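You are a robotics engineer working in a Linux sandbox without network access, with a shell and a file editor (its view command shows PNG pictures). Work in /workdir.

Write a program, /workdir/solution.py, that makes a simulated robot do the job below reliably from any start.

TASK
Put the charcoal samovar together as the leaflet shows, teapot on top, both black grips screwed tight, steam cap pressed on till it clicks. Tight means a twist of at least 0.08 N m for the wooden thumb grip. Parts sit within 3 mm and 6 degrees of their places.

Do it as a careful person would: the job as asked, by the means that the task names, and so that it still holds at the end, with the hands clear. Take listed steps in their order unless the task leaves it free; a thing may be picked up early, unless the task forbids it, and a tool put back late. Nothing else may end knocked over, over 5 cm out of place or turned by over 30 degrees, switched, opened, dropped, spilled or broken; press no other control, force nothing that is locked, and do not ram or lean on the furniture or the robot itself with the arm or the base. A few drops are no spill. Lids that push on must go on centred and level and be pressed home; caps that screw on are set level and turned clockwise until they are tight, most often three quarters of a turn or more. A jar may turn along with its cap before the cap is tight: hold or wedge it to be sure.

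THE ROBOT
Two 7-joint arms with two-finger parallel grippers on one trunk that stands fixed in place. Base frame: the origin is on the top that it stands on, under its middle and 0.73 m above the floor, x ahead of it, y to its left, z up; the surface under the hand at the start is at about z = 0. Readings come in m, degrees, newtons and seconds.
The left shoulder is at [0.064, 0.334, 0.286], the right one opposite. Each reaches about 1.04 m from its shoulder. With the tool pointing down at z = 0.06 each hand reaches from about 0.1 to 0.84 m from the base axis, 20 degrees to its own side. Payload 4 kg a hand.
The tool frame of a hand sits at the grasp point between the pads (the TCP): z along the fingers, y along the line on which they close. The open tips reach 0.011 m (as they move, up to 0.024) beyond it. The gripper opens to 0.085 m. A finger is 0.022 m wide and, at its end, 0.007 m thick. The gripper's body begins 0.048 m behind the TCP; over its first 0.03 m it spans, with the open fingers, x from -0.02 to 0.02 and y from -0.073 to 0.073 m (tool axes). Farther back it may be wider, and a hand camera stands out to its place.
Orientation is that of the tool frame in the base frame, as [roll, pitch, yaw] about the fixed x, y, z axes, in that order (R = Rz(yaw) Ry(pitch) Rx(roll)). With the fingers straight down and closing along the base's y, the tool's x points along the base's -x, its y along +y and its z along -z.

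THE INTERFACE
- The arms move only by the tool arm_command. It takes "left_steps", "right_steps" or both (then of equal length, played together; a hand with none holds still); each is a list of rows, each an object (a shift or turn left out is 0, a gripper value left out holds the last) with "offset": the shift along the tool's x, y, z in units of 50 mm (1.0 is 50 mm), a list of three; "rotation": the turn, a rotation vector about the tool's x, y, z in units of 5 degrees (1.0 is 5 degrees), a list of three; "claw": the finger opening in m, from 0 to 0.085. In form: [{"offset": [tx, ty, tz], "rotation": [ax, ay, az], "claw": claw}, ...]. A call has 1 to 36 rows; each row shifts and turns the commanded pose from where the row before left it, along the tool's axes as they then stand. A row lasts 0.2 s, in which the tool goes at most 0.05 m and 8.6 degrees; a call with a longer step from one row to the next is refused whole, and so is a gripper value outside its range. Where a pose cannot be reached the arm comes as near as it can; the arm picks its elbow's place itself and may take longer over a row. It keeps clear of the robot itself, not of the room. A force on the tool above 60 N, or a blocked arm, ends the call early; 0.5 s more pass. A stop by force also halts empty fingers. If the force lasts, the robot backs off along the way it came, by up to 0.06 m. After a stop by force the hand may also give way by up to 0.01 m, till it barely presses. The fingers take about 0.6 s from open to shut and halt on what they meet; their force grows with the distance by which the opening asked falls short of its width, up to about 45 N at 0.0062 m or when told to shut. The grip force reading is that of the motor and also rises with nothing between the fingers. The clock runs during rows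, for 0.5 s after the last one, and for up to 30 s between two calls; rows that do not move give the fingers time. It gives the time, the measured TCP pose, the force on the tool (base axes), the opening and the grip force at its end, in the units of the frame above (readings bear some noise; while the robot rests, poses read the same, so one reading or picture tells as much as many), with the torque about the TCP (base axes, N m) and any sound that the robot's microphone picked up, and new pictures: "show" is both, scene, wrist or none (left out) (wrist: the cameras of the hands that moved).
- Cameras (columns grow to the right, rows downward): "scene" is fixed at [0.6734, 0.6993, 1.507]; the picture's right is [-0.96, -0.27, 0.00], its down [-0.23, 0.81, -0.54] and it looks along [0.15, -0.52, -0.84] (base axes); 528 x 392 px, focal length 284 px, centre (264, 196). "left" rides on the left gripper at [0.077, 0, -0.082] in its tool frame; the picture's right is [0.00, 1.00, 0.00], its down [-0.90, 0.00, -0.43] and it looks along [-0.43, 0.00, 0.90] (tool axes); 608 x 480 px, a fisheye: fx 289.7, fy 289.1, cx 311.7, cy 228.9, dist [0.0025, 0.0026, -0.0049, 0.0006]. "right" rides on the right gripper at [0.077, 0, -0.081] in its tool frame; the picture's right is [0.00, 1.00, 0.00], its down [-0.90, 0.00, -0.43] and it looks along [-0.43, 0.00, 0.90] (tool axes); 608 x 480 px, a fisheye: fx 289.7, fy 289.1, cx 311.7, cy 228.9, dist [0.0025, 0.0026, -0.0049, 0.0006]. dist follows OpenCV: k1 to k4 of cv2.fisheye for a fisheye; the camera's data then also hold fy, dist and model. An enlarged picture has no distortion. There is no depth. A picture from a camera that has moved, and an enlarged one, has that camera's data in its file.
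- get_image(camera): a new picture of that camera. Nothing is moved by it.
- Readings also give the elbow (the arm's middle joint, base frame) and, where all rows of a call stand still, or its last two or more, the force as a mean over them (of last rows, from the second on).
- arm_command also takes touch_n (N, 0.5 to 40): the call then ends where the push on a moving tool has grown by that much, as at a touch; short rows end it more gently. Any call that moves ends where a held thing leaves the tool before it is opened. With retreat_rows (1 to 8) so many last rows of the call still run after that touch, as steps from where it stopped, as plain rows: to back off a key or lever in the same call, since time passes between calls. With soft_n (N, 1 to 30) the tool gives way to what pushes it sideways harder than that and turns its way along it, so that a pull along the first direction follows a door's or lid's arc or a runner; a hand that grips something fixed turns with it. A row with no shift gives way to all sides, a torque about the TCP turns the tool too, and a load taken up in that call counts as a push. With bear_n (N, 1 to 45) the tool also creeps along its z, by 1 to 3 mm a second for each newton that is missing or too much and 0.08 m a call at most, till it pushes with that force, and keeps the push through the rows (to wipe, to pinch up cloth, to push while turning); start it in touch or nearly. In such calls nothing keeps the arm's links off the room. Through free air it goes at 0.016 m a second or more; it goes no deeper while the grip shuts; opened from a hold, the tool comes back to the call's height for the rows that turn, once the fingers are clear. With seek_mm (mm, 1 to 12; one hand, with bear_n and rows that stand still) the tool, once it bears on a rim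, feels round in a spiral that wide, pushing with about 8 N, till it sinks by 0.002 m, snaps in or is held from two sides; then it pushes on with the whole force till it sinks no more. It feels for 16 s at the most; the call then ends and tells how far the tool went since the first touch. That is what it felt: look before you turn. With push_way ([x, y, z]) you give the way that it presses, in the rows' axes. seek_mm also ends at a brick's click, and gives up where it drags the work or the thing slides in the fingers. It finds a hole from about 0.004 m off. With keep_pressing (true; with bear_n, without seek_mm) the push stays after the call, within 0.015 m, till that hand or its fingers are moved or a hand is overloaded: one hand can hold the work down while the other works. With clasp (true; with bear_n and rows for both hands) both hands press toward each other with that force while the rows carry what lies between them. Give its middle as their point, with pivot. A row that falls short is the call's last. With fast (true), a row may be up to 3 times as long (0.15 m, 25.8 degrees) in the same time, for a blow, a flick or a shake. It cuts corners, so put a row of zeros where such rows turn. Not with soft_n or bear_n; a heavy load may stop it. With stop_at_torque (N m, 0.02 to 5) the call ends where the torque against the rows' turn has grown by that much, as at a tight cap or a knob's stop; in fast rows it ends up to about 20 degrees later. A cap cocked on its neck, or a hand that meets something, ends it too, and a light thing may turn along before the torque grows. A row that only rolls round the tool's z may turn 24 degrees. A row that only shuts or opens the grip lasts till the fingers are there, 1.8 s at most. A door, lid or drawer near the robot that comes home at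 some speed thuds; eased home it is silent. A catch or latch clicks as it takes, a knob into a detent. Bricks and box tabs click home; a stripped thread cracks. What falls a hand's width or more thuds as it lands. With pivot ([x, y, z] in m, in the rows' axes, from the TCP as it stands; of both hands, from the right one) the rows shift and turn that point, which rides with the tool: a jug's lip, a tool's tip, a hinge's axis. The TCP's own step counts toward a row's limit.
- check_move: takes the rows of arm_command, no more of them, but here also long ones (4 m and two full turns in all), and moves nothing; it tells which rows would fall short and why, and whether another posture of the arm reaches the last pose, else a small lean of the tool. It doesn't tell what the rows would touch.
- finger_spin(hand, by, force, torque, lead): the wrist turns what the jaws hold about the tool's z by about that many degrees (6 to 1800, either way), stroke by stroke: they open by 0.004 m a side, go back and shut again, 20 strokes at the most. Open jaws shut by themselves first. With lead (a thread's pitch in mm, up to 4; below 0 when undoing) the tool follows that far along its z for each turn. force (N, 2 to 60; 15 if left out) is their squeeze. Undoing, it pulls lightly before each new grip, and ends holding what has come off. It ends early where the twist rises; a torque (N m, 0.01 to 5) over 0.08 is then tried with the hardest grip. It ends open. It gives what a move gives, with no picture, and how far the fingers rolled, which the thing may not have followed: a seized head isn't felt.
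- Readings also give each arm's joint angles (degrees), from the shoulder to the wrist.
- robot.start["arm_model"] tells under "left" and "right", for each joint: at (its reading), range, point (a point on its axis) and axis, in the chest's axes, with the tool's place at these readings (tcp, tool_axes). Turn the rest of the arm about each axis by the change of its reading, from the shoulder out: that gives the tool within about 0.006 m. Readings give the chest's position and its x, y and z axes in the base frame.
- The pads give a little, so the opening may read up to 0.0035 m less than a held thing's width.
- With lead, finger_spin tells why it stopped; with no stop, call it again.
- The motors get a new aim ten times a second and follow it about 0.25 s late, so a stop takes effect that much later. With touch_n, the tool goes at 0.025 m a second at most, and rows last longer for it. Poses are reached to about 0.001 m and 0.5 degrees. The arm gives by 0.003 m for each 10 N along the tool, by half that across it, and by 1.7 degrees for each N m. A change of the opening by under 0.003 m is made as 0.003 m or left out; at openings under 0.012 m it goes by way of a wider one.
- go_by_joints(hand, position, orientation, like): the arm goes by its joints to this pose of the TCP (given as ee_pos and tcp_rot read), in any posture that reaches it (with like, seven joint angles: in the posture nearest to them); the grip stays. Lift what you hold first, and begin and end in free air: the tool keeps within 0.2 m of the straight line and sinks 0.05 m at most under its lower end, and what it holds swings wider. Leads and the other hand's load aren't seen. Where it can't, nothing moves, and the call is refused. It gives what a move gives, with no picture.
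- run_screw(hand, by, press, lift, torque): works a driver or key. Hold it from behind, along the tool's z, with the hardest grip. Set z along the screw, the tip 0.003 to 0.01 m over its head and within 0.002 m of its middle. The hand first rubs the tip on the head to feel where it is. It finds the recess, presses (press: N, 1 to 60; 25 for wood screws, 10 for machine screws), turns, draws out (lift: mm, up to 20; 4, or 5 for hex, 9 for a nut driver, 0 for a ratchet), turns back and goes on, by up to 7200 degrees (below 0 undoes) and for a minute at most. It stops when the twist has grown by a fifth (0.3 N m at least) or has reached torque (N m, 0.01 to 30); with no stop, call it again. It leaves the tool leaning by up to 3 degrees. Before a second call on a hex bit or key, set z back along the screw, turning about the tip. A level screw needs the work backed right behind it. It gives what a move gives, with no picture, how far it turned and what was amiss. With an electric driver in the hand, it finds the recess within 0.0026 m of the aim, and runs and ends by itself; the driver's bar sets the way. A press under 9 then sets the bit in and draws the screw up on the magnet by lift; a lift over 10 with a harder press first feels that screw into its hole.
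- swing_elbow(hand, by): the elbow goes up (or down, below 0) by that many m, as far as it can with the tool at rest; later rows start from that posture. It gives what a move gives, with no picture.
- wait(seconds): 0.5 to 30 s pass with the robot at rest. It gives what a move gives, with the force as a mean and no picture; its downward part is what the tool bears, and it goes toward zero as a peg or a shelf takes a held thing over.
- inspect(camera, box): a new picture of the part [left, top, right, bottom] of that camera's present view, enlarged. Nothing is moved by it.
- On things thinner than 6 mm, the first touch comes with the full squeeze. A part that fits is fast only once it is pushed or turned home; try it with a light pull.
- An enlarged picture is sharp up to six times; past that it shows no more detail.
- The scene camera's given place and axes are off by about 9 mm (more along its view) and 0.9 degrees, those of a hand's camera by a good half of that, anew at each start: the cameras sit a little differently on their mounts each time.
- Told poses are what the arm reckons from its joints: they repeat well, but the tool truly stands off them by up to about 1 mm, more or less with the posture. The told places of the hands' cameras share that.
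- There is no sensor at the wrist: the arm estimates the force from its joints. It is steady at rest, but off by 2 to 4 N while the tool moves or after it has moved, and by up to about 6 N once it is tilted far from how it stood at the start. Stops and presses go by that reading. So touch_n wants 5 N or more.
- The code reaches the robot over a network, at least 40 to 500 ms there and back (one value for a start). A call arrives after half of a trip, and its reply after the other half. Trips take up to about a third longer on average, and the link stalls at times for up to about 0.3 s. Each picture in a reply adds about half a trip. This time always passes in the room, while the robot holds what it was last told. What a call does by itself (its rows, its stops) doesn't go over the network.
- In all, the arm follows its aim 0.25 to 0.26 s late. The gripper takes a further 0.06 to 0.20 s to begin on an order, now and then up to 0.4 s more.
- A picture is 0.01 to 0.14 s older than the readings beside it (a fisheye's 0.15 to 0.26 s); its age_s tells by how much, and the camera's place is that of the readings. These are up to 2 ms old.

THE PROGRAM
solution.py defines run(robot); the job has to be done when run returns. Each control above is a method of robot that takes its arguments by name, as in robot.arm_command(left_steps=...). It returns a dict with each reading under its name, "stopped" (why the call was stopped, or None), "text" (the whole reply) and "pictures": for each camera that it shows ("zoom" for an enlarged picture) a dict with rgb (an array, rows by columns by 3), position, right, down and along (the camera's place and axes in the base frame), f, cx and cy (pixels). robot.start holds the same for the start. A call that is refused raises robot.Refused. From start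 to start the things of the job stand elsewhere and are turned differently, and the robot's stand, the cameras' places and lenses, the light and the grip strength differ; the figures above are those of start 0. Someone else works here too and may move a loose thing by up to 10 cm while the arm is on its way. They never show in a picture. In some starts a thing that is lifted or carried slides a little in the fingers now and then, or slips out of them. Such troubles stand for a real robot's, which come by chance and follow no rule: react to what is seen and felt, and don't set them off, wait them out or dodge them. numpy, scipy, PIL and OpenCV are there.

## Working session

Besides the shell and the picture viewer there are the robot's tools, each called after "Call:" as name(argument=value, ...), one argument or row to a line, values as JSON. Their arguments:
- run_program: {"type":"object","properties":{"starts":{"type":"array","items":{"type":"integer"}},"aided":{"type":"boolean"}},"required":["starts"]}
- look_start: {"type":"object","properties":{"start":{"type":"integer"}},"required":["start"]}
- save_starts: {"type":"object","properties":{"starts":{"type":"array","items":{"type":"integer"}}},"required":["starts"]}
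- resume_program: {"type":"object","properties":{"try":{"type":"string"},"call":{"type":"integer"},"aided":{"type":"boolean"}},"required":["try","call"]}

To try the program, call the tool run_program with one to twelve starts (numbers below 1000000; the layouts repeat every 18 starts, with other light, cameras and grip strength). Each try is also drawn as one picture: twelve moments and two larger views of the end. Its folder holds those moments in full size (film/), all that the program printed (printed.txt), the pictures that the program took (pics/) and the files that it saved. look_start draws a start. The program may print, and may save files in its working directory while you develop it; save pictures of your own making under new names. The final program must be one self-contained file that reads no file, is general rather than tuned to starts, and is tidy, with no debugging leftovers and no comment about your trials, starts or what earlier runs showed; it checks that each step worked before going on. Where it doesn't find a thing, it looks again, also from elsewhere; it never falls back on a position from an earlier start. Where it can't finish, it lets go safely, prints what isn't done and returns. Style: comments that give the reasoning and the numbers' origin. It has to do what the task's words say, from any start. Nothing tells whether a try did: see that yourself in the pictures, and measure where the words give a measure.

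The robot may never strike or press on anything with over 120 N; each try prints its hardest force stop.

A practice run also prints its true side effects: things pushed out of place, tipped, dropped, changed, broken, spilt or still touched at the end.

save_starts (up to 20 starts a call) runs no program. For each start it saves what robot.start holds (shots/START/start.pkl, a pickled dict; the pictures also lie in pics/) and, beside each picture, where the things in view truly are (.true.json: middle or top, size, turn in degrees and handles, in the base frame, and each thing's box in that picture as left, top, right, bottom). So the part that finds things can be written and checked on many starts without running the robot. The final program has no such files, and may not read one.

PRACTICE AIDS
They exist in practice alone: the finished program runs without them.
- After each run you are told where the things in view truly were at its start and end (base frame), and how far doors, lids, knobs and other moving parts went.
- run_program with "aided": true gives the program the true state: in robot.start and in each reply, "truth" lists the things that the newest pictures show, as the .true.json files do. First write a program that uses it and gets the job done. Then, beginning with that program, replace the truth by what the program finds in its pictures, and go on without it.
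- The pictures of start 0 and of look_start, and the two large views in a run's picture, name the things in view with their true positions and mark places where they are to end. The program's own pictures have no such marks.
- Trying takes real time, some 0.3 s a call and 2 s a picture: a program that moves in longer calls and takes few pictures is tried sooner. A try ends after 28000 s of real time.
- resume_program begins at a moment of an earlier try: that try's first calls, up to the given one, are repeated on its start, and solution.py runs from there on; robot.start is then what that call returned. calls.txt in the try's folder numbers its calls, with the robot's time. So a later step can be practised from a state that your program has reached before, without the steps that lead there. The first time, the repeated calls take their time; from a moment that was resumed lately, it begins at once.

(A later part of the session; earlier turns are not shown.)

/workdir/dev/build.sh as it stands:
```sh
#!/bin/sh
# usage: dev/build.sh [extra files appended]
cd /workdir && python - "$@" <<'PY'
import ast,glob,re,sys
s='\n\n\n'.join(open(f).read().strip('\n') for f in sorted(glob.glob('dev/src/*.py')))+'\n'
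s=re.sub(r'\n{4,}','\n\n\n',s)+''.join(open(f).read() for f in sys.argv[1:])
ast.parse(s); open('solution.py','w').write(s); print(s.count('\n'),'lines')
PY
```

Call:
run_program(
  starts=[919],
  aided=true,
)

```text
start 919: the program ran to its end; ended at 672 s after 283 calls; force stops 0; side effects: none; picture: runs/064_start919/film.png
truly, at the start (base frame, m): charcoal samovar middle [0.404, -0.016, 0.112], turned -127.0 degrees; tap key middle [0.714, -0.054, 0.042], turned -102.0 degrees; ring cover middle [0.573, -0.245, 0.025], turned -143.0 degrees; chimney damper middle [0.627, -0.055, 0.025], turned -20.0 degrees; teapot crown middle [0.6, 0.12, 0.035], turned 171.0 degrees; brewing teapot middle [0.29, 0.17, 0.045], turned 30.0 degrees; leaf infuser middle [0.226, 0.398, 0.025], turned -34.0 degrees; teapot cover middle [0.207, 0.28, 0.027], turned 86.0 degrees; wooden thumb grip middle [0.798, -0.317, 0.025], turned -160.0 degrees; wooden thumb grip middle [0.764, -0.367, 0.025], turned -82.0 degrees; steam cap middle [0.683, -0.287, 0.021], turned 18.0 degrees; samovar leaflet middle [0.439, -0.441, 0.133], turned 133.0 degrees; samovar board middle [0.494, -0.002, 0.018], turned 132.0 degrees
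truly, at the end (base frame, m): charcoal samovar middle [0.404, -0.016, 0.112], turned -127.0 degrees; tap key middle [0.349, 0.025, 0.12], turned -120.0 degrees; ring cover middle [0.429, -0.034, 0.184], turned -132.0 degrees; chimney damper middle [0.627, -0.055, 0.025], turned -20.0 degrees; teapot crown middle [0.6, 0.12, 0.035], turned 171.0 degrees; brewing teapot middle [0.29, 0.17, 0.045], turned 30.0 degrees; leaf infuser middle [0.225, 0.398, 0.025], turned -35.0 degrees; teapot cover middle [0.207, 0.28, 0.027], turned 86.0 degrees; wooden thumb grip middle [0.466, 0.007, 0.196], turned -156.0 degrees; wooden thumb grip middle [0.392, -0.075, 0.196], turned -78.0 degrees; steam cap middle [0.683, -0.287, 0.021], turned 18.0 degrees; samovar board middle [0.494, -0.002, 0.018], turned 132.0 degrees; samovar leaflet middle [0.439, -0.441, 0.133], turned 133.0 degrees
['  086_ring_cover sh 0.70 len 3068 d [-0.1 -0.1 -0. ] [ 0.  0. -0.] TRUE [ 1. -1.  0.] tilt 0/0 dyaw -0', 'END t671 cpu 121']
```

```bash
cd /workdir && grep -E -i "grip|END|Trace|Error" runs/064_start919/log.txt | cut -c1-170 | tail -40
```

```text
  t104 020_spot FOUND steam cap 0.73 221 | thumb grip 0.39 44 TRUE [ 1. -0. -0.] tilt 0/0
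  t104 022_spot FOUND peg 0.70 356 | thumb grip 0.46 67
  t104 023_spot FOUND thumb grip 0.62 231 | thumb grip 0.62 231 TRUE [ 1. -1. -0.] tilt 0/0
  t104 027_spot none [ 0.77 -0.37  0.02] thumb grip 0.52 142 | apot crown 0.40 83
  t164 032_spot FOUND af infuser 0.81 1140 | thumb grip 0.36 20 TRUE [ 1. -0. -0.] tilt 26/26
  t198 038_spot FOUND thumb grip 0.56 225 TRUE [ 1. -0. -0.] tilt 0/0
t298 call 142 ADVANCE left thumb grip
t298 NO PLAN left thumb grip
  t310 062_spot FOUND thumb grip 0.65 263 | thumb grip 0.65 263 TRUE [ 1. -0. -0.] tilt 0/0
  t310 063_spot FOUND thumb grip 0.59 237 TRUE [ 1. -0. -0.] tilt 0/0
left thumb grip: no grasp is within reach
t318 call 150 ADVANCE left thumb grip
t318 cpu 104 PLAN left thumb grip right cost 1.77 w 23 lean 10 tip [ 1.  0. 12.] seat
  065_examine_left_thumb_grip anew 0.65 614 d [-0.1 -0.   0. ] [-0. -0. -0.] TRUE [ 1. -0. -0.] tilt 0/0
  066_held_left_thumb_grip sh 0.55 len 863 d [-1.  -0.1 -0. ] [0.1 0.1 0.1] TRUE [ 1. -0.  0.] tilt 0/0
  070_held_left_thumb_grip sh 0.56 len 863 d [ 0.2  0.  -0.3] [-0.1  0.  -0. ] TRUE [ 1. -0.  1.] tilt 0/0
  071_left_thumb_grip sh 0.63 len 1576 d [ 0.7 -0.4 -0.2] [ 0.4 -0.2  0. ] TRUE [ 1. -0.  0.] tilt 1/0
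  MISFIT left thumb grip aside 0.4 up 2.7 ang 0.6 due 1.4
t360 call 173 ADVANCE left thumb grip
t496 call 216 ADVANCE right thumb grip
t496 cpu 112 PLAN right thumb grip right cost 1.64 w 23 lean 10 tip [ 1.  1. 12.] seat
  076_examine_right_thumb_grip anew 0.58 478 d [ 0.  -0.3 -0. ] [ 0. -0.  0.] TRUE [ 1. -0. -0.] tilt 0/0
  077_held_right_thumb_grip sh 0.60 len 932 d [-0.   0.5 -0. ] [-0.   0.3 -0. ] TRUE [ 1. -0. -0.] tilt 0/1
  082_held_right_thumb_grip sh 0.53 len 828 d [ 0.1  0.1 -0.1] [-0.1  0.2 -0.1] TRUE [ 1. -1. -0.] tilt 0/1
  083_right_thumb_grip sh 0.61 len 1619 d [ 1.1 -0.7  0.3] [-1.2 -1.1  0. ] TRUE [ 1. -1.  1.] tilt 1/0
  MISFIT right thumb grip aside 0.3 up 2.9 ang 1.3 due 4.3
t538 call 240 ADVANCE right thumb grip
END t671 cpu 121
```

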